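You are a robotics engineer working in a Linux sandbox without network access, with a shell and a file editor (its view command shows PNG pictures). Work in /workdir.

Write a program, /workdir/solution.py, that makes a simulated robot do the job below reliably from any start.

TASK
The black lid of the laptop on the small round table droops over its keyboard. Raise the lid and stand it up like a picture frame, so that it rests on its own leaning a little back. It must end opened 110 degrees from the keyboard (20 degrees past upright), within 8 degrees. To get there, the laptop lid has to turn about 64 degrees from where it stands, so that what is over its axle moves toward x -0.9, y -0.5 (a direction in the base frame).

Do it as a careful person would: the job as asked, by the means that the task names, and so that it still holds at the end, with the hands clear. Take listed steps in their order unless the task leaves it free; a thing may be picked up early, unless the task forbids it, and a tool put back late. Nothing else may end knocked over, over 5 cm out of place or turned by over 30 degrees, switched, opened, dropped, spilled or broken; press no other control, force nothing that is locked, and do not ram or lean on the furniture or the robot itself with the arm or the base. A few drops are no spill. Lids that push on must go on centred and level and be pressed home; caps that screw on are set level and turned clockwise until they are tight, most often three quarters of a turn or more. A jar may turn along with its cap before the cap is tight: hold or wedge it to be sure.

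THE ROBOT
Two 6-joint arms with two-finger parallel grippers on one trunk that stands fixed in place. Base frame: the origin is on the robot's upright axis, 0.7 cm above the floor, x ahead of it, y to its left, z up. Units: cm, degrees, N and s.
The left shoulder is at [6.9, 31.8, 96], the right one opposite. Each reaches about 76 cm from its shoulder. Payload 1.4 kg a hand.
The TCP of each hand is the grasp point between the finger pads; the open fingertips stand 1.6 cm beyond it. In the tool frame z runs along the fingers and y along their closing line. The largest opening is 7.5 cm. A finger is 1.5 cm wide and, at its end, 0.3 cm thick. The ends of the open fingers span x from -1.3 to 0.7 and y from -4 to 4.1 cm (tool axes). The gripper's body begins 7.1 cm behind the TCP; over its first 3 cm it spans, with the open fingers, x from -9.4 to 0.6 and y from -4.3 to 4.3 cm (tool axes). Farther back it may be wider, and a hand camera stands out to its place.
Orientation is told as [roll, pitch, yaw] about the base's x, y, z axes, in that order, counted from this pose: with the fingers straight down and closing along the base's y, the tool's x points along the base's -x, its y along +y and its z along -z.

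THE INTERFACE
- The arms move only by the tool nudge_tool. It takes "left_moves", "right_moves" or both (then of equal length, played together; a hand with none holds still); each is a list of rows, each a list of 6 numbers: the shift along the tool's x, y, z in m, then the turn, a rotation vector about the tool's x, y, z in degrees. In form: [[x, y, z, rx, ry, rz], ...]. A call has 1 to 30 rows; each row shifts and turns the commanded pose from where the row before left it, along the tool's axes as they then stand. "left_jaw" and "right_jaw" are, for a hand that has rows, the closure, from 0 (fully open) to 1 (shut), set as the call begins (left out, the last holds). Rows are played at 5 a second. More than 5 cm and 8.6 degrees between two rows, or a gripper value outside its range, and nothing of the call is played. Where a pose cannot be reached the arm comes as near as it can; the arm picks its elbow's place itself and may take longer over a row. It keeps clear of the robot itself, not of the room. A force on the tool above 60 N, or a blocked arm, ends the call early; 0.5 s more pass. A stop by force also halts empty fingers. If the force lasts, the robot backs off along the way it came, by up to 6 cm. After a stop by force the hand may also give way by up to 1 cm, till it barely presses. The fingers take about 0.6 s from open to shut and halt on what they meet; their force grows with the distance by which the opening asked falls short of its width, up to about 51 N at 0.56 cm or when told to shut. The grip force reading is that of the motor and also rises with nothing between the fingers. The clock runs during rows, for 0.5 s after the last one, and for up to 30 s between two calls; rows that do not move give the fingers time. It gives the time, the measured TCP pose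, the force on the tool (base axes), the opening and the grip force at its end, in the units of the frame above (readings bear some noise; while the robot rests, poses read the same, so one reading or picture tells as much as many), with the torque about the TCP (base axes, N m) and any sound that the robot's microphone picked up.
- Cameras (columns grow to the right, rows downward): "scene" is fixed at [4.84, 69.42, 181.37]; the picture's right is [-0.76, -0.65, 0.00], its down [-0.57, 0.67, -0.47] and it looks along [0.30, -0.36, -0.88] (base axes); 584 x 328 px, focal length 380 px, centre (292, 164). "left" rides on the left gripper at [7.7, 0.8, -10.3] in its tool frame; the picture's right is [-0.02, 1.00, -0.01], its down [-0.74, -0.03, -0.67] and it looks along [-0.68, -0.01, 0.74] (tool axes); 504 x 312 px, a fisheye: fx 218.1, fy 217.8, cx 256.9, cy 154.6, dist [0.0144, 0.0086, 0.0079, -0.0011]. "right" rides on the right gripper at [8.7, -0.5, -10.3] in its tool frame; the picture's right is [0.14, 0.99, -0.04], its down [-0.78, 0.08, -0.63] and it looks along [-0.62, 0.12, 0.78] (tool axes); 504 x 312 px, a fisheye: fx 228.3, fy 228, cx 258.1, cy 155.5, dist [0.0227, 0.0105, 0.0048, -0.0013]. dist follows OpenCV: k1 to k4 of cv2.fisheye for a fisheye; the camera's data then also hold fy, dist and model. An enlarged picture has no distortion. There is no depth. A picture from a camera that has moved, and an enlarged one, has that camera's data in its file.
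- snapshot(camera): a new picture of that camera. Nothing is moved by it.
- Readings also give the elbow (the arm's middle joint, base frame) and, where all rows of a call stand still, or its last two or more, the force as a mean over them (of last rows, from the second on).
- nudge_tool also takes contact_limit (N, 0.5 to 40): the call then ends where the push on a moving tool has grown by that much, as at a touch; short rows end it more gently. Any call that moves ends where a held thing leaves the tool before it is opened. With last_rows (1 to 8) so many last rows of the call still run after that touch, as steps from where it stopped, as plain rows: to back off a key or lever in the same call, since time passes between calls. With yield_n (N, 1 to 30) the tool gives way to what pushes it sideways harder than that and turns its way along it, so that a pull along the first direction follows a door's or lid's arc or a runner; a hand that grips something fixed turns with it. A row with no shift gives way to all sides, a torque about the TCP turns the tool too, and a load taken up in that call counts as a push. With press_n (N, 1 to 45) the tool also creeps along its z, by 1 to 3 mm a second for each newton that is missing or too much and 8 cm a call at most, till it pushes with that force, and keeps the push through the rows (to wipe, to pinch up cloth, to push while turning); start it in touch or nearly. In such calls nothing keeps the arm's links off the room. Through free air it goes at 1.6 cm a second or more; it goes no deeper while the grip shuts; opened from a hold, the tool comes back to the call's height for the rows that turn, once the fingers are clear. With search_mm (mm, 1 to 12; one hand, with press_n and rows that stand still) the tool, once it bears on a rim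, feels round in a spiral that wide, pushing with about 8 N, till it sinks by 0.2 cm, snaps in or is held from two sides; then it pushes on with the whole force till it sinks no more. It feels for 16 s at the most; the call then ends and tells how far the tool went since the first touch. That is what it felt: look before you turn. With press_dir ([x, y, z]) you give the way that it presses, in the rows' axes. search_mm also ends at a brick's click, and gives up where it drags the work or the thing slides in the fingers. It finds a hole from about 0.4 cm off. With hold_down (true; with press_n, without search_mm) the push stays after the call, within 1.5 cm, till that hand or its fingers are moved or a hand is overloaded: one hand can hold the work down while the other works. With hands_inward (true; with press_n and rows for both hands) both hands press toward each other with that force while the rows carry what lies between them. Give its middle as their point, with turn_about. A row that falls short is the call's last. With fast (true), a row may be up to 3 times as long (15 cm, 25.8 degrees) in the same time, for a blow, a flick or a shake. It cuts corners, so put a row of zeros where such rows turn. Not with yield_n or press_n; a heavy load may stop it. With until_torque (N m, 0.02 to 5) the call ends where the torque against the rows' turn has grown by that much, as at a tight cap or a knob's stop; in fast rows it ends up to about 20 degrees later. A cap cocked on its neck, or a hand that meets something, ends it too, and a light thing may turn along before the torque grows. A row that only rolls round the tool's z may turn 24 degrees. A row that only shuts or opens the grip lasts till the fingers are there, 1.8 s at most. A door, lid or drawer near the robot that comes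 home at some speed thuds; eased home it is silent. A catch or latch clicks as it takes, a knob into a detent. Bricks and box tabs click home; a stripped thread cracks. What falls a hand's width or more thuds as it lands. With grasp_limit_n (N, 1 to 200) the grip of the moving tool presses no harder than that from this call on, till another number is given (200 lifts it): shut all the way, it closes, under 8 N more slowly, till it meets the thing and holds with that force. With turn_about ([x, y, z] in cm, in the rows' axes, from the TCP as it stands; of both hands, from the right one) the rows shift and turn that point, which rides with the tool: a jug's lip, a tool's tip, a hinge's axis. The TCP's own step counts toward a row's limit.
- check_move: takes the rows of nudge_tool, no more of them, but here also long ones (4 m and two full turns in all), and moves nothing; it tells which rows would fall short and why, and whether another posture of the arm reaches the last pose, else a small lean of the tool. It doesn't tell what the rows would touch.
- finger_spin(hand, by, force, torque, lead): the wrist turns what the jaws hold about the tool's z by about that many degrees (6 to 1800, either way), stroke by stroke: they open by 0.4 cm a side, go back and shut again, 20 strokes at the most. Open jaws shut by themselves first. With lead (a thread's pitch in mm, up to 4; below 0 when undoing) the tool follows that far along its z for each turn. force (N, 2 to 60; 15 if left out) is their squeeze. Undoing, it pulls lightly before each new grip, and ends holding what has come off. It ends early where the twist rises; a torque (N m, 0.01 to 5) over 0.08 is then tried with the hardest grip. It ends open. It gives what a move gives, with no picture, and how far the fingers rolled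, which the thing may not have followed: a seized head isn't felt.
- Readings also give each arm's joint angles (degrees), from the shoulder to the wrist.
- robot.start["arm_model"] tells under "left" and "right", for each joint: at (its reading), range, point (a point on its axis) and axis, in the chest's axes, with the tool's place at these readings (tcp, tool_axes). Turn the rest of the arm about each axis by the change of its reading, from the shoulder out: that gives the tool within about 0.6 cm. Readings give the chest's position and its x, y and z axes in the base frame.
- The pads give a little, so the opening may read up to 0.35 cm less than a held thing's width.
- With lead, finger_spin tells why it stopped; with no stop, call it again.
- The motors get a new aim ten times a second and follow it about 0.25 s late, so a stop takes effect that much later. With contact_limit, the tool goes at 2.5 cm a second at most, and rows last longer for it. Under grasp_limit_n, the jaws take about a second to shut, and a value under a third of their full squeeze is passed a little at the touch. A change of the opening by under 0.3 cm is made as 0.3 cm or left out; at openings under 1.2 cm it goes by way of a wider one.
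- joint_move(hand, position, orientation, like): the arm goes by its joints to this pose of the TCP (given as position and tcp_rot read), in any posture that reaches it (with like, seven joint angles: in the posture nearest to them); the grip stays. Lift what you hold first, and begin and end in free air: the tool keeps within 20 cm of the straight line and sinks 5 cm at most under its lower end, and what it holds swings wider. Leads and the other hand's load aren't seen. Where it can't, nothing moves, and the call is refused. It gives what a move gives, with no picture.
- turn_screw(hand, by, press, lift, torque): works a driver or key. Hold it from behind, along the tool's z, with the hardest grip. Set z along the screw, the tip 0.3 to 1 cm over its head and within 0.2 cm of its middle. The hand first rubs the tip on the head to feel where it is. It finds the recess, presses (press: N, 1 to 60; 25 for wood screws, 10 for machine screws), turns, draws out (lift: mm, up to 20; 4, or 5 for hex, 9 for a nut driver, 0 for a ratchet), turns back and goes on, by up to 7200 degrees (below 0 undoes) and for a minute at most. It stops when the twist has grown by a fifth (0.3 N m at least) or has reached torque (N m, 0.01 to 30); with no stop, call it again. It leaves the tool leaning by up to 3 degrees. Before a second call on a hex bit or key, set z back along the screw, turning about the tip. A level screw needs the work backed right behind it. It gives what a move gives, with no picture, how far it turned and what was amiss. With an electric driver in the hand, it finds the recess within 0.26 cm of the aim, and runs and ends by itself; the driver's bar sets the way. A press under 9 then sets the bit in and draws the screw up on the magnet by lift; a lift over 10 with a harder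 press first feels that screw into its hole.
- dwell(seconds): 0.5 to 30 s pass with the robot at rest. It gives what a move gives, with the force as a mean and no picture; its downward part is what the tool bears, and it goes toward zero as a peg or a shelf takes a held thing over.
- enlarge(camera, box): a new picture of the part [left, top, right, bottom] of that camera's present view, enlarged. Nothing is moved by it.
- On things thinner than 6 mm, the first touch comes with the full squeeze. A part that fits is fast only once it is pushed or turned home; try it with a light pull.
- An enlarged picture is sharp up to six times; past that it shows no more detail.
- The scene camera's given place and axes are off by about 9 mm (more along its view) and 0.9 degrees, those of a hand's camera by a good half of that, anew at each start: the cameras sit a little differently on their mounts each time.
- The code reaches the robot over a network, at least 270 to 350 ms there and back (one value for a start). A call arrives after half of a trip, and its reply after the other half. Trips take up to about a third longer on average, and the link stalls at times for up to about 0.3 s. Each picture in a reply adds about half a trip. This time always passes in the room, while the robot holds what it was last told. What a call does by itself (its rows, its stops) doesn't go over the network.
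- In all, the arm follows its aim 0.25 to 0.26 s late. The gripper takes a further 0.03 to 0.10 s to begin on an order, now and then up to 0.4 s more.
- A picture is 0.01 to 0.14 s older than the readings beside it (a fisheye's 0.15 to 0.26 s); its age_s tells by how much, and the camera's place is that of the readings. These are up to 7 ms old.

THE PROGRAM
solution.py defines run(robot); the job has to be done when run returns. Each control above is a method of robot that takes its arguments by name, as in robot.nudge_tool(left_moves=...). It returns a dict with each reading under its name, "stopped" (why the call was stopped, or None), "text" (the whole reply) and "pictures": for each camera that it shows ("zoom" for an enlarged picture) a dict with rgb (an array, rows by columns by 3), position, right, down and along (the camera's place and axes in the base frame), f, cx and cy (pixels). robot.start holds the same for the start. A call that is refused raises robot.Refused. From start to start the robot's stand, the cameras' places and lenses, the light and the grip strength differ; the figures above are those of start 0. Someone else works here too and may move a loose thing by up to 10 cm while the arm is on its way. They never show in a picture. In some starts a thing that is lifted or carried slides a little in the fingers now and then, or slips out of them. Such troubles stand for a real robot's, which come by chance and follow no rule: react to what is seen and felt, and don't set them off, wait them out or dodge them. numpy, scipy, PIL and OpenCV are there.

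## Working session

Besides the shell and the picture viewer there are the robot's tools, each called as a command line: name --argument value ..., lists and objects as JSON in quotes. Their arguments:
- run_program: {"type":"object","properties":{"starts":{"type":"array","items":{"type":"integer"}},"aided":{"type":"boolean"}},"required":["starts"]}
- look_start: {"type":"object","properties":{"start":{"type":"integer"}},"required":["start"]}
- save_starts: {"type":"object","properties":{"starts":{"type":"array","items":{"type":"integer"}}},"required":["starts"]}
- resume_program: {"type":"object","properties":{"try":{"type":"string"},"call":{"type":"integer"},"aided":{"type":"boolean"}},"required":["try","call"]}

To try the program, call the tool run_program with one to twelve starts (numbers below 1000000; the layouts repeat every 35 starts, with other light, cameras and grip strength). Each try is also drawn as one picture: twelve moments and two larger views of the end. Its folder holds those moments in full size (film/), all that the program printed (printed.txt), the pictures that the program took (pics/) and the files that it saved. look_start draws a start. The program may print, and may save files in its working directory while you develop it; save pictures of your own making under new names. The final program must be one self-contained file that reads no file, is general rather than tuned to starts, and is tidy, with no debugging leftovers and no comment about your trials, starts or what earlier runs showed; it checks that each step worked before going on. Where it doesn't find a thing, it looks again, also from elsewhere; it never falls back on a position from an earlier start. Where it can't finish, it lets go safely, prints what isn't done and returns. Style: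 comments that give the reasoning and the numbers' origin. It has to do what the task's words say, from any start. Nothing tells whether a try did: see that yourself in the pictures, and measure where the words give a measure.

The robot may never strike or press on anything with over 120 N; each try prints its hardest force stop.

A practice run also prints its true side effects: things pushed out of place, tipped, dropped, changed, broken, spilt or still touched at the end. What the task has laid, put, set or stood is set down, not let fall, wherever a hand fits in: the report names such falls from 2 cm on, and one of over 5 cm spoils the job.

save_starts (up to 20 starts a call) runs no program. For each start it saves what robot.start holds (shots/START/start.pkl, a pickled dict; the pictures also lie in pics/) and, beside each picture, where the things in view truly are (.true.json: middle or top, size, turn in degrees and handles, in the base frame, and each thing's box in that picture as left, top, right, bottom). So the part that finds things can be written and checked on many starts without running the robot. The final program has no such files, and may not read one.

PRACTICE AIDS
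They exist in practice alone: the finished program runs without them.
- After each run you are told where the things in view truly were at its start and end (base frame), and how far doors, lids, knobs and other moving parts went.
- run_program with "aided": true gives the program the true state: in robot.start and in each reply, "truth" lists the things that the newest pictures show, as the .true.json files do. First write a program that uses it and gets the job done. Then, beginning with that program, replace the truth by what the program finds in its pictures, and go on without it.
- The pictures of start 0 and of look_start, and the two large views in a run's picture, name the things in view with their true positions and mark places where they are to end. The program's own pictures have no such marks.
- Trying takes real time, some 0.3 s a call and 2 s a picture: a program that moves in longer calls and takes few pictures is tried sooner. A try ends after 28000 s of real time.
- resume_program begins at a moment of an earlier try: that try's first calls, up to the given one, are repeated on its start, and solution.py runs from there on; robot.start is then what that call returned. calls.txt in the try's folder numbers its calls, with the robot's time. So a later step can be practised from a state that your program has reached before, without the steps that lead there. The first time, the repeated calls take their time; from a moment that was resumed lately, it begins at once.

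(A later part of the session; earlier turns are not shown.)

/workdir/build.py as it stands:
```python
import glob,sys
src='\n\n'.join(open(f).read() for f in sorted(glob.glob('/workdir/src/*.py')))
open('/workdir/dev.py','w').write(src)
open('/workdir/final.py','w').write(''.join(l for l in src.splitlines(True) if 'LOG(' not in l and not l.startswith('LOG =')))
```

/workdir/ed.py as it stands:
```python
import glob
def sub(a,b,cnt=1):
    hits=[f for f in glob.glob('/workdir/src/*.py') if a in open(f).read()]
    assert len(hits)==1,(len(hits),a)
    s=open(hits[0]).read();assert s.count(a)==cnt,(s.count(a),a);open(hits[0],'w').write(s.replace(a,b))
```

```bash
cd /workdir && cat src/3_arm.py
```

```text
# --------------------------------------------------------------------------------------------- arms

JOINTS = [0, 1, 3, 4, 5, 6]  # the third of the seven readings never moves
# The joints give like springs, so a hand pushes by being aimed beyond what it touches. These rates
# (N m a radian) come from the force readings set against how far the joints then lag.
STIFFNESS = np.array([80., 80., 80., 10., 10., 10.])
FLEX = .075  # the links bend by this share of the lag on top of it, unseen by the motors
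# An arm counts as blocked once one joint lags by 28.6 degrees, or its strain comes to about 40: the
# tool's lag in cm plus half its lag in degrees.
MAX_LAG, MAX_STRAIN = 26, 37.5
OPEN, EMPTY = 7.5, .2  # the widest opening, and one that is too narrow to have the lid in it
FULL_GRIP = 200  # lifts the limit on the grip


class Arm:
    """An arm's kinematics and give. Its postures are arrays of the six joint angles."""

    def __init__(self, start, side):
        self.side, self.mirror = side, -1 if side == 'left' else 1
        model = start['arm_model'][side]
        chest, axes = np.array(start['chest position']), np.array(start['chest axes'])
        self.at = np.array(model['at'])[JOINTS]
        self.points = np.array(model['point'])[JOINTS] @ axes + chest
        self.axes = unit(np.array(model['axis'])[JOINTS] @ axes)
        self.tcp = np.array(model['tcp']) @ axes + chest
        self.tool = Rotation.from_matrix((np.array(model['tool_axes']) @ axes).T).as_matrix()
        # Margins leave the joints room to push, and keep the elbow from stretching or folding fully.
        low, high = np.array(model['range'])[JOINTS].T
        self.low, self.high = low + [8, 8, 22, 8, 8, 8], high - [8, 8, 27, 18, 8, 3]
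        self.aim, self.way_off = self.at.copy(), None
        self.read(start)

    def read(self, reply):
        self.joints = np.array(reply[self.side + '_joint angles'])[JOINTS]
        self.width = reply[self.side + '_width']
        self.force = np.array(reply[self.side + '_contact_force'])
        self.torque = np.array(reply[self.side + '_wrist_torque'])

    def chain(self, q):
        """The TCP, the tool's axes as columns, and a point and the axis of each joint."""
        rot, shift, points, axes = np.eye(3), np.zeros(3), [], []
        for point, axis, angle in zip(self.points, self.axes, q - self.at):
            points.append(rot @ point + shift)
            axes.append(rot @ axis)
            step = turn(axis, angle)
            shift, rot = shift + rot @ (point - step @ point), rot @ step
        return rot @ self.tcp + shift, rot @ self.tool, np.array(points), np.array(axes)

    def pose(self, q):
        return self.chain(q)[:2]

    def place(self, q, on_tool=(0, 0, 0)):
        p, r = self.pose(q)
        return p + np.asarray(on_tool) @ r.T

    def bent(self):
        """The posture that the arm truly has under its load."""
        return self.joints - FLEX * (self.aim - self.joints)

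    def balls(self, q, opening):
        """Centres and radii of balls that cover the fingers, the gripper, its camera and the forearm."""
        points, axes = self.chain(q)[2:]
        finger = np.array([[0, 0, 1, .8], [-1.5, 0, -2.5, 2], [-1.5, 1.4, -7, 2.5], [-7.5, 1.4, -7, 2.5]])
        finger[:, 1] += opening / 2
        hand = np.vstack([finger, finger * [1, -1, 1, 1],
                          [[-4.5, 0, -12, 3.5], [-4.5, 0, -17, 3.5], [4, 0, -12, 1], [9, 0, -11.8, 2.5]]])
        crook = points[3] + .97 * turn(axes[2], 14) @ (points[2] - points[3])  # 6 cm off the elbow's axis
        links = np.vstack([np.linspace(crook, points[3], 5), (points[3] + points[4]) / 2])
        return np.vstack([self.place(q, hand[:, :3]), links]), np.r_[hand[:, 3], 6, 6, 5, 4, 4, 4]

    def solve(self, errors, seed, hold=.01):
        """The posture near the seed that makes the errors least."""
        seed = np.asarray(seed, float)
        return least_squares(lambda q: np.r_[errors(q), hold * (q - seed)], np.clip(seed, self.low + .1, self.high - .1),
                             bounds=(self.low, self.high), xtol=1e-4, ftol=1e-4).x

    def reach(self, point, rot, seed, on_tool=(0, 0, 0), cm_per_degree=.1):
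        def errors(q):
            p, r = self.pose(q)
            return np.r_[p + r @ on_tool - point, cm_per_degree * degrees_of(rot.T @ r)]
        return self.solve(errors, seed, .001)

    def shifted(self, q, shift):
        p, r = self.pose(q)
        return self.reach(p + shift, r, q)

    def lead(self, q, point, force, moment=(0, 0, 0)):
        """How far beyond a posture the joints must be aimed to put this load on that point."""
        _, _, points, axes = self.chain(q)
        torques = np.sum(axes * (np.cross((point - points) / 100, force) + moment), axis=1)
        return np.degrees(torques / STIFFNESS) * (1 + FLEX)

    def strain(self, aim):
        (p0, r0), (p1, r1) = self.pose(self.joints), self.pose(aim)
        return np.linalg.norm(p1 - p0) + np.linalg.norm(degrees_of(r0.T @ r1)) / 2

    def share(self, q, lead):
        """The share of a lead that the arm can give without counting as blocked."""
        for share in np.linspace(1, 0, 41):
            aim = q + share * lead
            if np.abs(aim - self.joints).max() <= MAX_LAG and self.strain(aim) <= MAX_STRAIN:
                break
        return share

    def pushing(self, q, on_tool, force):
        lead = self.lead(q, self.place(q, on_tool), force)
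        return q + self.share(q, lead) * lead

    def went_slack(self):
        """Has the robot dropped a far aim? The shoulder then bears much less than its lag would give."""
        lag = (self.aim - self.joints)[1]
        borne = -self.lead(self.joints, self.place(self.joints), self.force, self.torque)[1]
        return self.strain(self.aim) > 25 and lag > 7 and borne < .3 * lag


class Rig:
    """Both arms, moved together by their joints."""

    def __init__(self, robot):
        self.robot = robot
        self.left, self.right = Arm(robot.start, 'left'), Arm(robot.start, 'right')
        self.hindered = False  # a link has touched something, or one arm has been in the other's way

    def other(self, arm):
        return self.left if arm is self.right else self.right

    def clearance(self, arm, q, opening):
        """How far the arm would be from the other one in this posture. They may touch from 4.5 cm down."""
        other = self.other(arm)
        (centres, radii), (others, sizes) = arm.balls(q, opening), other.balls(other.joints, other.width)
        return (np.linalg.norm(centres[:, None] - others, axis=2) - sizes - radii[:, None]).min()

    def move(self, goals, jaws=None, **options):
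        """Aim each arm at its goal, and set its jaws to that opening."""
        for _ in range(3):
            aims = {arm: goals.get(arm, arm.aim) for arm in (self.left, self.right)}
            stopped = self.play(goals, jaws or {}, **options)
            if not stopped:
                return
            # The robot also stops when just one finger lifts off a lid that is still between the jaws.
            if 'held thing' not in stopped or all(arm.width < EMPTY for arm in goals):
                break
            goals = aims
        raise Halted(stopped)

    def play(self, goals, jaws, step=3., wait=0, **options):
        """Go in rows of at most step cm and 2.2 times as many degrees; tells what stopped them, if anything."""
        count = 1
        while True:
            paths = {arm: [arm.pose(q) for q in np.linspace(arm.aim, goal, count + 1)] for arm, goal in goals.items()}
            rows = {arm: np.array([[*(r0.T @ (p1 - p0) / 100), *degrees_of(r0.T @ r1)]
                                   for (p0, r0), (p1, r1) in zip(path, path[1:])] + [[0] * 6] * wait)
                    for arm, path in paths.items()}
            longest = (np.linalg.norm(np.vstack(list(rows.values())).reshape(-1, 2, 3), axis=2) * [100, 1 / 2.2]).max()
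            if longest <= step:
                break
            count = max(count + 1, int(count * longest / step))
        for arm, opening in jaws.items():
            options[arm.side + '_jaw'] = float(np.clip(1 - opening / OPEN, 0, 1))
        for first in range(0, count + wait, 30):
            moves = {arm.side + '_moves': rows[arm][first:first + 30].tolist() for arm in goals}
            reply = self.robot.nudge_tool(**moves, **options)
            short = re.search(r'(\w+) hand out of reach.*?row (\d+).*?short by ([\d.]+) cm', reply['text'])
            if reply['stopped'] or short:
                break
        for arm, goal in goals.items():
            if short:  # that row is the last for both arms, and their aims stay where they have got to
                missed = min(1, float(short[3]) / (100 * np.linalg.norm(rows[arm][0, :3]) + 1e-6)) * (arm.side == short[1])
                goal = arm.aim + min(1, (first + int(short[2]) - missed) / count) * (goal - arm.aim)
            arm.aim = goal
        for arm in (self.left, self.right):
            arm.read(reply)
        self.hindered |= 'leant on' in reply['text'] or 'meet the other arm' in reply['text']
        if reply['stopped'] or any(arm.went_slack() for arm in goals):
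            for arm in (self.left, self.right):  # a stop puts both aims where the hands are
                arm.aim = arm.joints + np.clip(FLEX * (arm.aim - arm.joints), -2, 2)
            return reply['stopped'] or 'the arms went slack'
        return None


# ----------------------------------------------------------------------------------- hand postures

# From the laptop's middle, along and across the robot's line to it. From so high up most of the lid
# stands against the table, and the two cameras see it from behind and from the side.
EYES = dict(left=[-21, 18, 46], right=[-16, -32, 39])
CAMERA = np.array([9, 0, -11.8])  # the middle of a hand camera's housing, in tool axes
FINGERTIP = np.array([0, 0, 1.6])
# The right hand as a wedge under the lid: stage, opening, yaw, pitch, roll. It goes in lying flat,
# low enough for a lid at 45 degrees. With its tip kept on the seat it then rolls upright and opens,
# so that the top corner of the gripper, its heel, rises.
WEDGE = np.array([[-1, 0, 76, 60, 52], [0, 0, 74, 26, 68], [2, 0, 76, 36, 32], [3, 0, 82, 39, 13],
                  [4, 4, 85, 39, 12], [5, OPEN, 86, 39, 11], [6, OPEN, 88, 42, 2]])
# Fingers that stand steeper than 50 degrees bear on their pads, with twice the friction of their bare
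# tips, and the wrist has less to carry. That takes more reach, though.
STEEP, FLAT = -1, 0
MAX_SKEW = 77  # any flatter, and the far finger lands on the lid's back instead of behind its edge


def pointing(laptop, yaw, pitch, roll):
    """Tool axes with the fingers turned left of the laptop's x by yaw, and down by pitch."""
    return laptop.axes @ Rotation.from_euler('ZYZ', [yaw, 90 + pitch, roll], degrees=True).as_matrix()


def view_pose(arm, target, aside=(0, 0, 0)):
    """Show the target in the part of the hand's picture that lies beside the shut fingers."""
    eye = target + turn(UP, bearing(target)) @ np.add(EYES[arm.side], aside)

    def errors(q):
        p, r = arm.pose(q)
        camera = p + r @ CAMERA
        return np.r_[.3 * (camera - eye), 40 * (unit((target - camera) @ r) - [-.4, .49 * arm.mirror, .775])]
    return arm.solve(errors, [20, 10, 70, 50, 90, -60])


def lower_tip(opening):
    return np.array([.7, -opening / 2 - .25, 1.6])


def heel(opening):
    return np.array([-9.4, max(4.3, opening / 2 + 2.8), -7])


def wedge_pose(arm, laptop, stage, spot, seed=None):
    """The posture and opening for a stage of the wedge, with the camera kept off the table and the lid."""
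    opening, yaw, pitch, roll = (np.interp(stage, WEDGE[:, 0], column) for column in WEDGE.T[1:])
    wanted, tip = pointing(laptop, yaw, pitch, roll), lower_tip(opening)

    def errors(q):
        p, r = arm.pose(q)
        off, (_, across, up) = laptop.axes.T @ (r - wanted), r @ (CAMERA - tip) @ laptop.axes
        return np.r_[2 * (p + r @ tip - laptop.world(spot)), 30 * off[2, 1],
                     [5, 5, 10] * off[:, 2], 3 * max(0, 2.4 - up), max(0, across + 9)]
    if seed is None:
        seed = arm.reach(laptop.world(spot), wanted, [5, 70, 60, 0, 45, 25], tip, cm_per_degree=.02)
    return arm.solve(errors, seed, .002), opening


def backstop_pose(arm, laptop, spot):
    """Shut fingers pointing at the laptop from behind, low enough to pass under a lid that rises."""
    point = laptop.world(spot)
    seed = [arm.mirror * bearing(point - arm.points[0]), 60, 90, -30, 97, -85]
    return arm.reach(point, pointing(laptop, -20, 33, 90), seed, FINGERTIP, cm_per_degree=.02)


def pad_normal(arm, rot):
    """From the far finger, which goes behind the lid, toward the near one."""
    return rot[:, 1] * arm.mirror


def skew_of(arm, rot, laptop):
    """The angle between the pads and the lid. A far or low lid can only be taken askew."""
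    along, _, normal = lid_axes(laptop.angle) @ (pad_normal(arm, rot) @ laptop.axes)
    return np.degrees(np.arctan2(-along, normal))


def bite(arm, skew, shut=False):
    """Where the lid's edge lies on the far pad: 3.5 cm in, or as deep as the near finger allows.

    The jaws are wide open, or shut till the near fingertip touches the lid's back.
    """
    skew, thickness = np.radians(np.clip(skew, 5, MAX_SKEW - 1)), BACK - SCREEN
    depth = min(3.5, OPEN / np.tan(skew) - thickness / np.sin(skew))
    opening = depth * np.tan(skew) + thickness / np.cos(skew) if shut else OPEN
    return FINGERTIP + [-.3, -arm.mirror * opening / 2, -depth]


def hook_pose(arm, laptop, across, seed=(25, 65, 30, 50, 88, -65), shut=False, wrist=66, least=6):
    """The posture astride the lid's top edge with the skew nearest to least, and that skew.

    The wrist is bent no further than given, since it must be aimed further still to pull.
    """
    edge = [LID_LENGTH, across, SCREEN] @ lid_axes(laptop.angle)

    def errors(q):
        p, r = arm.pose(q)
        skew = skew_of(arm, r, laptop)
        return np.r_[[10, 2, 10] * (laptop.local(p + r @ bite(arm, skew, shut)) - edge),
                     [30, 3] * (laptop.axes[:, 1] @ r[:, 1:]), .05 * (skew - least), .5 * max(0, q[3] - wrist)]
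    q = arm.solve(errors, seed)
    return q, skew_of(arm, arm.pose(q)[1], laptop)


def way_astride(arm, q, skew):
    """The postures that lead up to a hook, with the far finger 2 cm clear of the lid's edge.

    From a skew of 55 on, the near finger meets the lid's back. It is aimed only about 0.6 cm into it, so as
    not to shove the laptop, and up to 1.5 cm where the bite is so shallow that it might miss.
    """
    rot = arm.pose(q)[1]
    clear, ahead = -2 * pad_normal(arm, rot), rot[:, 2]
    depth = np.interp(skew, [53, 61, 68, 76], [.5, -.4, -.2, 1])
    return [arm.shifted(q, clear + shift) for shift in (2 * UP - 8 * ahead, -3 * ahead, depth * ahead)]


class Hook:
    """A hand astride the lid's top edge, and the torque that it has found the lid to need."""

    def __init__(self, arm, laptop, across):
        self.arm, self.laptop, self.across, self.angle = arm, laptop, across, laptop.angle
        self.q, self.skew = hook_pose(arm, laptop, across)
        self.sense = 1 if laptop.angle < GOAL else -1  # to open the lid further, or to bring it back
        self.torque, self.shut = 0, self.sense < 0
        self.radius = self.first_radius = LID_LENGTH

    def pad(self):
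        return self.laptop.local(self.arm.place(self.arm.bent(), bite(self.arm, self.skew) * [1, self.arm.width / OPEN, 1]))

    def feel(self):
        edge = self.pad()[::2]
        self.angle, self.radius = bearing(edge), np.linalg.norm(edge)

    def hauling(self, ahead):
        """How the hand puts its torque on a lid so many degrees further on: aim, shove, opening and grip.

        A skewed pad would slide off the edge, so the hand also pushes down along the lid, enough to keep
        its force within the pad's friction cone. That is taken as 17 degrees where the bite is shallow, as 28
        where a slide can be caught in time, and wider still where the arm is too weak for it.
        Shut fingers add a couple between the far pad and the near tip, which does not shove the laptop.
        """
        arm, torque, laptop = self.arm, self.torque, self.laptop.opened(self.angle + ahead)
        # The harder the pull, the more of the wrist's range is kept for aiming beyond the posture.
        wrist = np.interp(torque, [1.5, 3.5], [66, 56])
        q, skew = hook_pose(arm, laptop, self.across, self.q, self.shut, wrist, 6 * self.sense)
        along, hinge, normal = lid_axes(laptop.angle)
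        pad = bite(arm, skew, self.shut)
        span = np.hypot(2 * pad[1], FINGERTIP[2] - pad[2]) / 100
        by_couple = np.interp(skew, [20, 35, 55, 68], [.9 * torque, .55 * torque - .8, .45 * torque - .7, 0])
        couple = np.clip(max(by_couple, .9 * min(1, torque)) / span, 3, 40) * self.shut
        force = (torque - couple * span) * 100 / LID_LENGTH
        for cone in np.arange(np.interp(skew, [40, 60], [28, 17]), 36, 3):
            least = np.interp(laptop.angle, [65, 85], [0, 1]) * max(.7 * force, 4 * self.shut)
            inward = 2 + max((force + couple + 3) * np.tan(np.radians(skew + ahead - cone)), least)
            inward += np.clip(8 * (self.radius - self.first_radius), 0, 12)  # the pad has begun to slide
            if not self.shut:
                inward = min(inward, (force + 3) * np.tan(np.radians(min(80, skew + 10))))
            push = self.sense * force * normal - inward * along
            lead = arm.lead(q, arm.place(q, pad), laptop.axes @ push, -self.sense * couple * span * laptop.axes @ hinge)
            share = arm.share(q, lead)
            if share == 1:
                break
        self.q, self.skew, self.torque = q, skew, share * torque
        grip = ((force + 2 * couple) * np.cos(np.radians(skew)) + inward * np.sin(np.radians(skew))) / 2
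        grip = max(8, grip * np.interp(skew, [10, 20], [1.4, 1]))
        return q + share * lead, max(0, -self.sense * push[0]), *((0, float(grip)) if self.shut else (OPEN, FULL_GRIP))
```

```bash
cd /workdir && cat src/1_head.py; cat st28.py; cat st30.py; cat an26.py
```

```text
"""Stand the drooping lid of a laptop up at 110 degrees.

The laptop lies loose with the back of its lid toward the robot, and its hinge may take several times
the 1 N m that the weight of its base can answer. So it is opened as a person would open it: a right
fingertip holds the palm rest down while the left hand draws the lid's top edge back. Two things help
where the left hand cannot get its fingers well behind that edge. The right hand first wedges the lid
up from beneath. If that is not enough, the laptop is drawn nearer, and put back once it is open.

Units are cm, degrees, N and N m. Places on the laptop are given in its own frame: from the middle of
the hinge, x toward the front edge of its base, y along the hinge to the robot's left, and z up.
"""
import re
from collections import namedtuple
from contextlib import contextmanager, suppress

import cv2
import numpy as np
from scipy.optimize import least_squares
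from scipy.spatial.transform import Rotation

LOG = lambda *a, **k: None
GOAL, TOLERANCE = 110., 8.
UP = np.array([0., 0., 1.])

# The laptop's build, as measured in close pictures. The screen and the back of the lid lie a little
# off the plane through the hinge's axis. Boxes are given by two corners, the lid's in its own axes.
LID_LENGTH, HALF_WIDTH, SCREEN, BACK, BASE_DEPTH, BASE_HEIGHT = 22.2, 14.8, .4, .9, 22.9, 1.5
LID = np.array([[-.2, -HALF_WIDTH, SCREEN], [LID_LENGTH, HALF_WIDTH, BACK]])
BASE = np.array([[.1, -HALF_WIDTH, -BASE_HEIGHT], [BASE_DEPTH, HALF_WIDTH, 0]])
DECK = np.array([[.1, -HALF_WIDTH, -.001], [BASE_DEPTH, HALF_WIDTH, 0]])
KEYS = np.array([[2.35, -13.55, 0], [13.35, 13.55, .001]])
CENTRE, PLUG = np.array([[BASE_DEPTH / 2, 0, 0], [9, -HALF_WIDTH, 0]])
# Where the right fingertip bears: on the palm rest, between the keys and the cable at the front edge.
SEAT = np.array([14.5, -11, 0])


class Halted(Exception):
    """A step cannot go on. The hands draw back, and the job goes on from what is then seen."""


class GivenUp(Exception):
    """The job cannot be finished."""


def turn(axis, degrees):
    """The rotation matrix about a unit axis."""
    x, y, z = axis
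    cross, angle = np.array([[0, -z, y], [z, 0, -x], [-y, x, 0]]), np.radians(degrees)
    return np.eye(3) + np.sin(angle) * cross + (1 - np.cos(angle)) * cross @ cross


def degrees_of(rotation):
    return Rotation.from_matrix(rotation).as_rotvec(degrees=True)


def unit(vectors):
    return vectors / np.linalg.norm(vectors, axis=-1, keepdims=True)


def bearing(point):
    return np.degrees(np.arctan2(point[1], point[0]))


def lid_axes(angle):
    """The lid's axes in the laptop's frame, as rows: up the lid, along the hinge, out of its back."""
    return turn([0, 1, 0], angle)


class Laptop:
    """Where the hinge is, which way the laptop faces and how far its lid is open."""

    def __init__(self, hinge, yaw, angle):
        self.hinge, self.yaw, self.angle = np.array(hinge, float), yaw, angle
        self.axes = turn(UP, yaw)

    @classmethod
    def of(cls, numbers):
        return cls(numbers[:3], *numbers[3:5])

    def numbers(self):
        return np.r_[self.hinge, self.yaw, self.angle]

    def world(self, points):
        return self.hinge + np.asarray(points) @ self.axes.T

    def local(self, points):
        return (np.asarray(points) - self.hinge) @ self.axes

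    def middle(self):
        """Halfway between the centres of base and lid: the point for a camera to look at."""
        return self.world((CENTRE + LID_LENGTH / 2 * lid_axes(self.angle)[0]) / 2)

    def opened(self, angle):
        return Laptop(self.hinge, self.yaw, angle)

    def shifted(self, shift, turned):
        """Moved along its own axes, and turned about its centre."""
        return Laptop(self.world(shift + CENTRE - turn(UP, turned) @ CENTRE), self.yaw + turned, self.angle)
import os;os.environ['OMP_NUM_THREADS']='1';os.environ['OPENBLAS_NUM_THREADS']='1'
import sys,dev,multiprocessing as mp
from sim import *
def one(a):
    k,P=a;g=np.random.default_rng(k);M=dev;dev.P=P
    at=[g.uniform(41,51),g.uniform(-7,4),g.uniform(-14,-3),g.uniform(55,66)];tau=g.uniform(3,4.6);mut=.13*2.3**g.uniform();pad=g.uniform(.35,.9)
    s=Sim(1,tau=tau,mut=mut,mu=mut*1.2,pad=pad,seed=k,fr=g.uniform(.8,1.8),at=at)
    M.find_table=lambda p:np.r_[(s.O+s.A@[1,6,0])[:2],74]
    j=M.Job(s);e=g.normal(size=5)*[.5,.4,.45,.6,.6]+[.45,-.1,-.15,0,0]
    j.laptop=M.Laptop(s.O+s.A@e[:3],at[2]+e[3],at[3]+e[4]);j.home=j.laptop.shifted([10,0,0],0);j.busy=True;rec=[]
    dev.LOG=lambda j,tag,**k:(rec.append(k) if tag=='pull' else 0,print(tag,' '.join('%s %.0f'%x for x in k.items()),__import__("re").sub(r"@\[.*?\]|\.(?=[ \]])|left|ight","",s.show()).replace("  "," ")[:150]) if P.get('v') else 0)
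    j.withdraw()
    try: j.pull()
    except dev.Halted: pass
    return (*s.state()[:4],max(r['f'] for r in rec)/10,min(r['h'] for r in rec)/10,tau,mut,pad,rec[0]['s'])
if __name__=='__main__':
  N=eval(sys.argv[2])
  with mp.Pool(2) as p:
    for P in eval(sys.argv[1]):
        R=np.array(p.map(one,[(k,P) for k in N]))
        print(P,'ok',(R[:,0]>100).sum(),'slide %.1f yaw %.1f'%(R[:,1].mean(),R[:,3].mean()),'end',np.percentile(R[R[:,0]>100,0],[0,50,100]).round(0) if (R[:,0]>100).any() else '','tipslip',(R[:,4]>1).sum(),(R[:,5]<-1).sum(),' '.join('%d:%.0f/%.0f/%.0f'%(k,r[0],r[1],r[3])+'t'*int(r[4]>1) for k,r in zip(N,R) if r[0]<100),flush=True)
  print(' '.join('%d:t%.1f m%.2f p%.2f s%.0f'%(k,*r[6:]) for k,r in zip(N,R) if r[0]<100))
import os;os.environ['OMP_NUM_THREADS']='1';os.environ['OPENBLAS_NUM_THREADS']='1'
import sys,dev,multiprocessing as mp
from sim import *
def one(k):
    g=np.random.default_rng(k);M=dev
    at=[g.uniform(42,56),g.uniform(-7,4),g.uniform(-14,-3),g.uniform(115.5,121)];tau=g.uniform(.6,4.6);mut=.13*3**g.uniform();pad=g.uniform(.35,.9)
    s=Sim(1,tau=tau,mut=mut,mu=mut*1.2,pad=pad,seed=k,fr=g.uniform(.8,1.8),at=at)
    M.find_table=lambda p:np.r_[(s.O+s.A@[1,6,0])[:2],74]
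    j=M.Job(s);e=g.normal(size=5)*[.5,.4,.45,.6,.6]+[.45,-.1,-.15,0,0]
    j.laptop=M.Laptop(s.O+s.A@e[:3],at[2]+e[3],at[3]+e[4]);j.home=j.laptop;j.busy=True;rec=[]
    dev.LOG=lambda j,tag,**k:(rec.append(k) if tag=='pull' else 0,print(tag,' '.join('%s %.0f'%x for x in k.items()),'w%.1f'%j.left.width,__import__("re").sub(r"@\[.*?\]|\.(?=[ \]])|left|ight","",s.show()).replace("  "," ")[:130]) if len(sys.argv)>2 else 0)
    j.withdraw()
    try: j.pull()
    except dev.Halted: pass
    return '%d t%.1f m%.2f %.0f>%.0f(%.0f %.0f)%.0f n%d'%(k,tau,mut,at[3],*s.state()[:4],len(rec))
if __name__=='__main__':
  with mp.Pool(2) as p: print(' | '.join(p.map(one,eval(sys.argv[1]))))
import pickle,sys,numpy as np,dev
from lib import lidframe
S=lambda v:' '.join('%.0f'%x for x in v)
for run in sys.argv[2:]:
    d='runs/'+run;st,M=pickle.load(open(d+'/moves.pkl','rb'));log=open(d+'/log.txt').read().splitlines();A=dev.Arm(st,'left')
    e=next(n for n,l in enumerate(log) if l.startswith('ease') and float(l.split()[2])>100);print(run)
    for m in M:
        if e-int(sys.argv[1])<=m['line']<=e+1:
            kw,r=m['calls'][-1];A.read(r);A.aim=m['goals']['left'];O,f,h,th=lidframe(r['lid']);L=dev.Laptop(O,dev.bearing(f),th)
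            tip=lambda q:(L.local(A.place(q,dev.FINGERTIP))@dev.lid_axes(th).T)[::2].round(1)
            print('%.0f'%th,'g%.0f w%.1f'%(kw['grasp_limit_n'],A.width),'n',len(kw['left_moves']),'aim',S(A.aim[1:4]),'j',S(A.joints[1:4]),'skew %.0f'%dev.skew_of(A,A.pose(A.bent())[1],L),tip(A.bent()))
```

```bash
cd /workdir && ls runs | grep '^062' ; python an26.py 7 $(ls runs | grep '^062' | grep -E '117|121|113')
```

```text
062_start105
062_start110
062_start112
062_start113
062_start114
062_start115
062_start116
062_start117
062_start118
062_start121
062_start122
062_start124
062_start113
80 g22 w3.9 n 2 aim 60 33 69 j 58 30 64 skew 34 [17.1 -1.2]
84 g26 w3.4 n 2 aim 58 36 67 j 57 32 65 skew 30 [17.2 -1.1]
89 g35 w2.8 n 3 aim 56 39 64 j 54 37 64 skew 24 [17.2 -0.9]
91 g41 w2.6 n 3 aim 55 41 62 j 52 40 63 skew 23 [17.1 -0.8]
96 g45 w1.9 n 2 aim 53 44 61 j 50 44 64 skew 16 [17.3 -0.5]
110 g54 w0.6 n 3 aim 52 47 61 j 50 46 66 skew 0 [17.1  0.1]
114 g27 w0.6 n 4 aim 48 56 60 j 46 54 61 skew -0 [17.1  0.1]
114 g16 w0.6 n 2 aim 47 57 59 j 46 56 60 skew 0 [17.1  0.1]
114 g8 w0.7 n 2 aim 47 58 60 j 46 56 59 skew 1 [17.   0.1]
062_start117
90 g42 w2.3 n 2 aim 71 28 63 j 65 22 50 skew 42 [21.2  0. ]
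91 g43 w2.2 n 3 aim 72 28 65 j 64 22 51 skew 41 [21.   0.1]
94 g44 w1.9 n 2 aim 72 28 67 j 64 22 54 skew 36 [21.1  0.1]
96 g45 w1.7 n 3 aim 71 31 68 j 63 24 54 skew 34 [21.1  0.2]
100 g46 w1.5 n 2 aim 70 34 68 j 61 27 55 skew 29 [21.2  0.2]
102 g52 w1.4 n 2 aim 69 38 67 j 59 31 54 skew 27 [21.1  0.3]
113 g57 w0.8 n 2 aim 68 40 67 j 58 34 60 skew 10 [20.6  0.5]
118 g57 w0.5 n 8 aim 66 33 60 j 60 27 66 skew 2 [21.1  0.3]
118 g36 w0.6 n 3 aim 69 27 62 j 63 22 67 skew 3 [21.1  0.2]
062_start121
87 g37 w2.4 n 4 aim 73 28 65 j 64 24 51 skew 44 [21.  -0.2]
88 g43 w2.4 n 2 aim 73 29 65 j 64 25 51 skew 44 [20.9 -0.2]
90 g44 w2.1 n 2 aim 73 29 67 j 64 24 54 skew 40 [20.9 -0.1]
94 g45 w1.9 n 2 aim 73 31 68 j 63 25 56 skew 36 [20.9 -0.2]
97 g46 w1.7 n 3 aim 72 34 68 j 61 29 56 skew 31 [20.6 -0.1]
103 g50 w1.3 n 2 aim 69 37 66 j 59 33 58 skew 23 [20.7 -0.1]
118 g60 w0.5 n 2 aim 67 42 63 j 57 39 63 skew 0 [19.9  0.4]
118 g59 w0.5 n 8 aim 66 31 60 j 60 31 69 skew -0 [20.2  0.2]
118 g33 w0.5 n 2 aim 69 27 63 j 62 26 71 skew -0 [20.3  0.1]
```

```bash
cd /workdir && python build.py && (time python st28.py "[{}]" "range(20)") 2>&1 | tail -6 && python st30.py "range(14)" && cat > /tmp/e.py <<'EOF'
from ed import sub
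sub("""        grip = max(8, grip * np.interp(skew, [10, 20], [1.4, 1]))
""","""        # Only pads that already lie flat on the lid grip harder than needed: on a skewed lid they would snap shut.
        grip = max(8, grip * np.interp(arm.width, [.6, .8], [1.4, 1]))
""")
EOF
PYTHONPATH=. python /tmp/e.py && python build.py && python st28.py "[{}]" "range(20)" && python st30.py "range(14)"
```

```text
{} ok 16 slide -1.1 yaw 2.3 end [107. 109. 112.] tipslip 3 3 0:87/-1/2 4:56/-7/3t 10:57/-1/1t 13:59/0/-0t
0:t4.3 m0.28 p0.68 s62 4:t4.0 m0.18 p0.79 s56 10:t3.8 m0.15 p0.73 s58 13:t3.1 m0.29 p0.69 s54

real	0m48.353s
user	1m30.150s
sys	0m0.111s
0 t3.9 m0.35 116>112(0 -0)-1 n16 | 1 t1.8 m0.21 121>110(-0 -0)-0 n5 | 2 t3.0 m0.29 116>111(-0 -0)-0 n16 | 3 t1.0 m0.21 119>110(-0 -0)1 n20 | 4 t3.0 m0.20 116>116(2 0)0 n16 | 5 t0.8 m0.20 117>112(-0 0)-0 n20 | 6 t4.5 m0.26 118>112(0 0)-1 n15 | 7 t1.8 m0.34 117>111(-0 -0)-0 n6 | 8 t4.1 m0.20 120>110(0 0)-0 n12 | 9 t3.5 m0.36 120>118(-0 -0)-0 n5 | 10 t2.7 m0.15 116>117(2 1)-2 n31 | 11 t1.2 m0.36 116>111(0 0)0 n20 | 12 t2.0 m0.17 116>110(-0 -0)0 n4 | 13 t0.9 m0.37 117>112(-0 0)0 n5
{} ok 16 slide -1.0 yaw 2.3 end [105. 109. 112.] tipslip 3 3 0:87/-1/2 4:56/-7/3t 10:57/-1/1t 13:59/0/-0t
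0:t4.3 m0.28 p0.68 s62 4:t4.0 m0.18 p0.79 s56 10:t3.8 m0.15 p0.73 s58 13:t3.1 m0.29 p0.69 s54
0 t3.9 m0.35 116>112(0 -0)-1 n15 | 1 t1.8 m0.21 121>110(-0 -0)-0 n7 | 2 t3.0 m0.29 116>111(-0 -0)-0 n14 | 3 t1.0 m0.21 119>110(-0 -0)1 n18 | 4 t3.0 m0.20 116>116(2 0)0 n16 | 5 t0.8 m0.20 117>112(-0 0)-0 n19 | 6 t4.5 m0.26 118>112(0 -0)-1 n15 | 7 t1.8 m0.34 117>111(-0 -0)-0 n7 | 8 t4.1 m0.20 120>109(0 0)0 n13 | 9 t3.5 m0.36 120>119(-0 -0)-0 n5 | 10 t2.7 m0.15 116>117(2 1)-2 n31 | 11 t1.2 m0.36 116>111(0 0)0 n19 | 12 t2.0 m0.17 116>110(-0 -0)0 n5 | 13 t0.9 m0.37 117>112(-0 0)0 n6
```

```bash
cd /workdir && python build.py && cp wrap.py solution.py && echo ok
```

```text
ok
```

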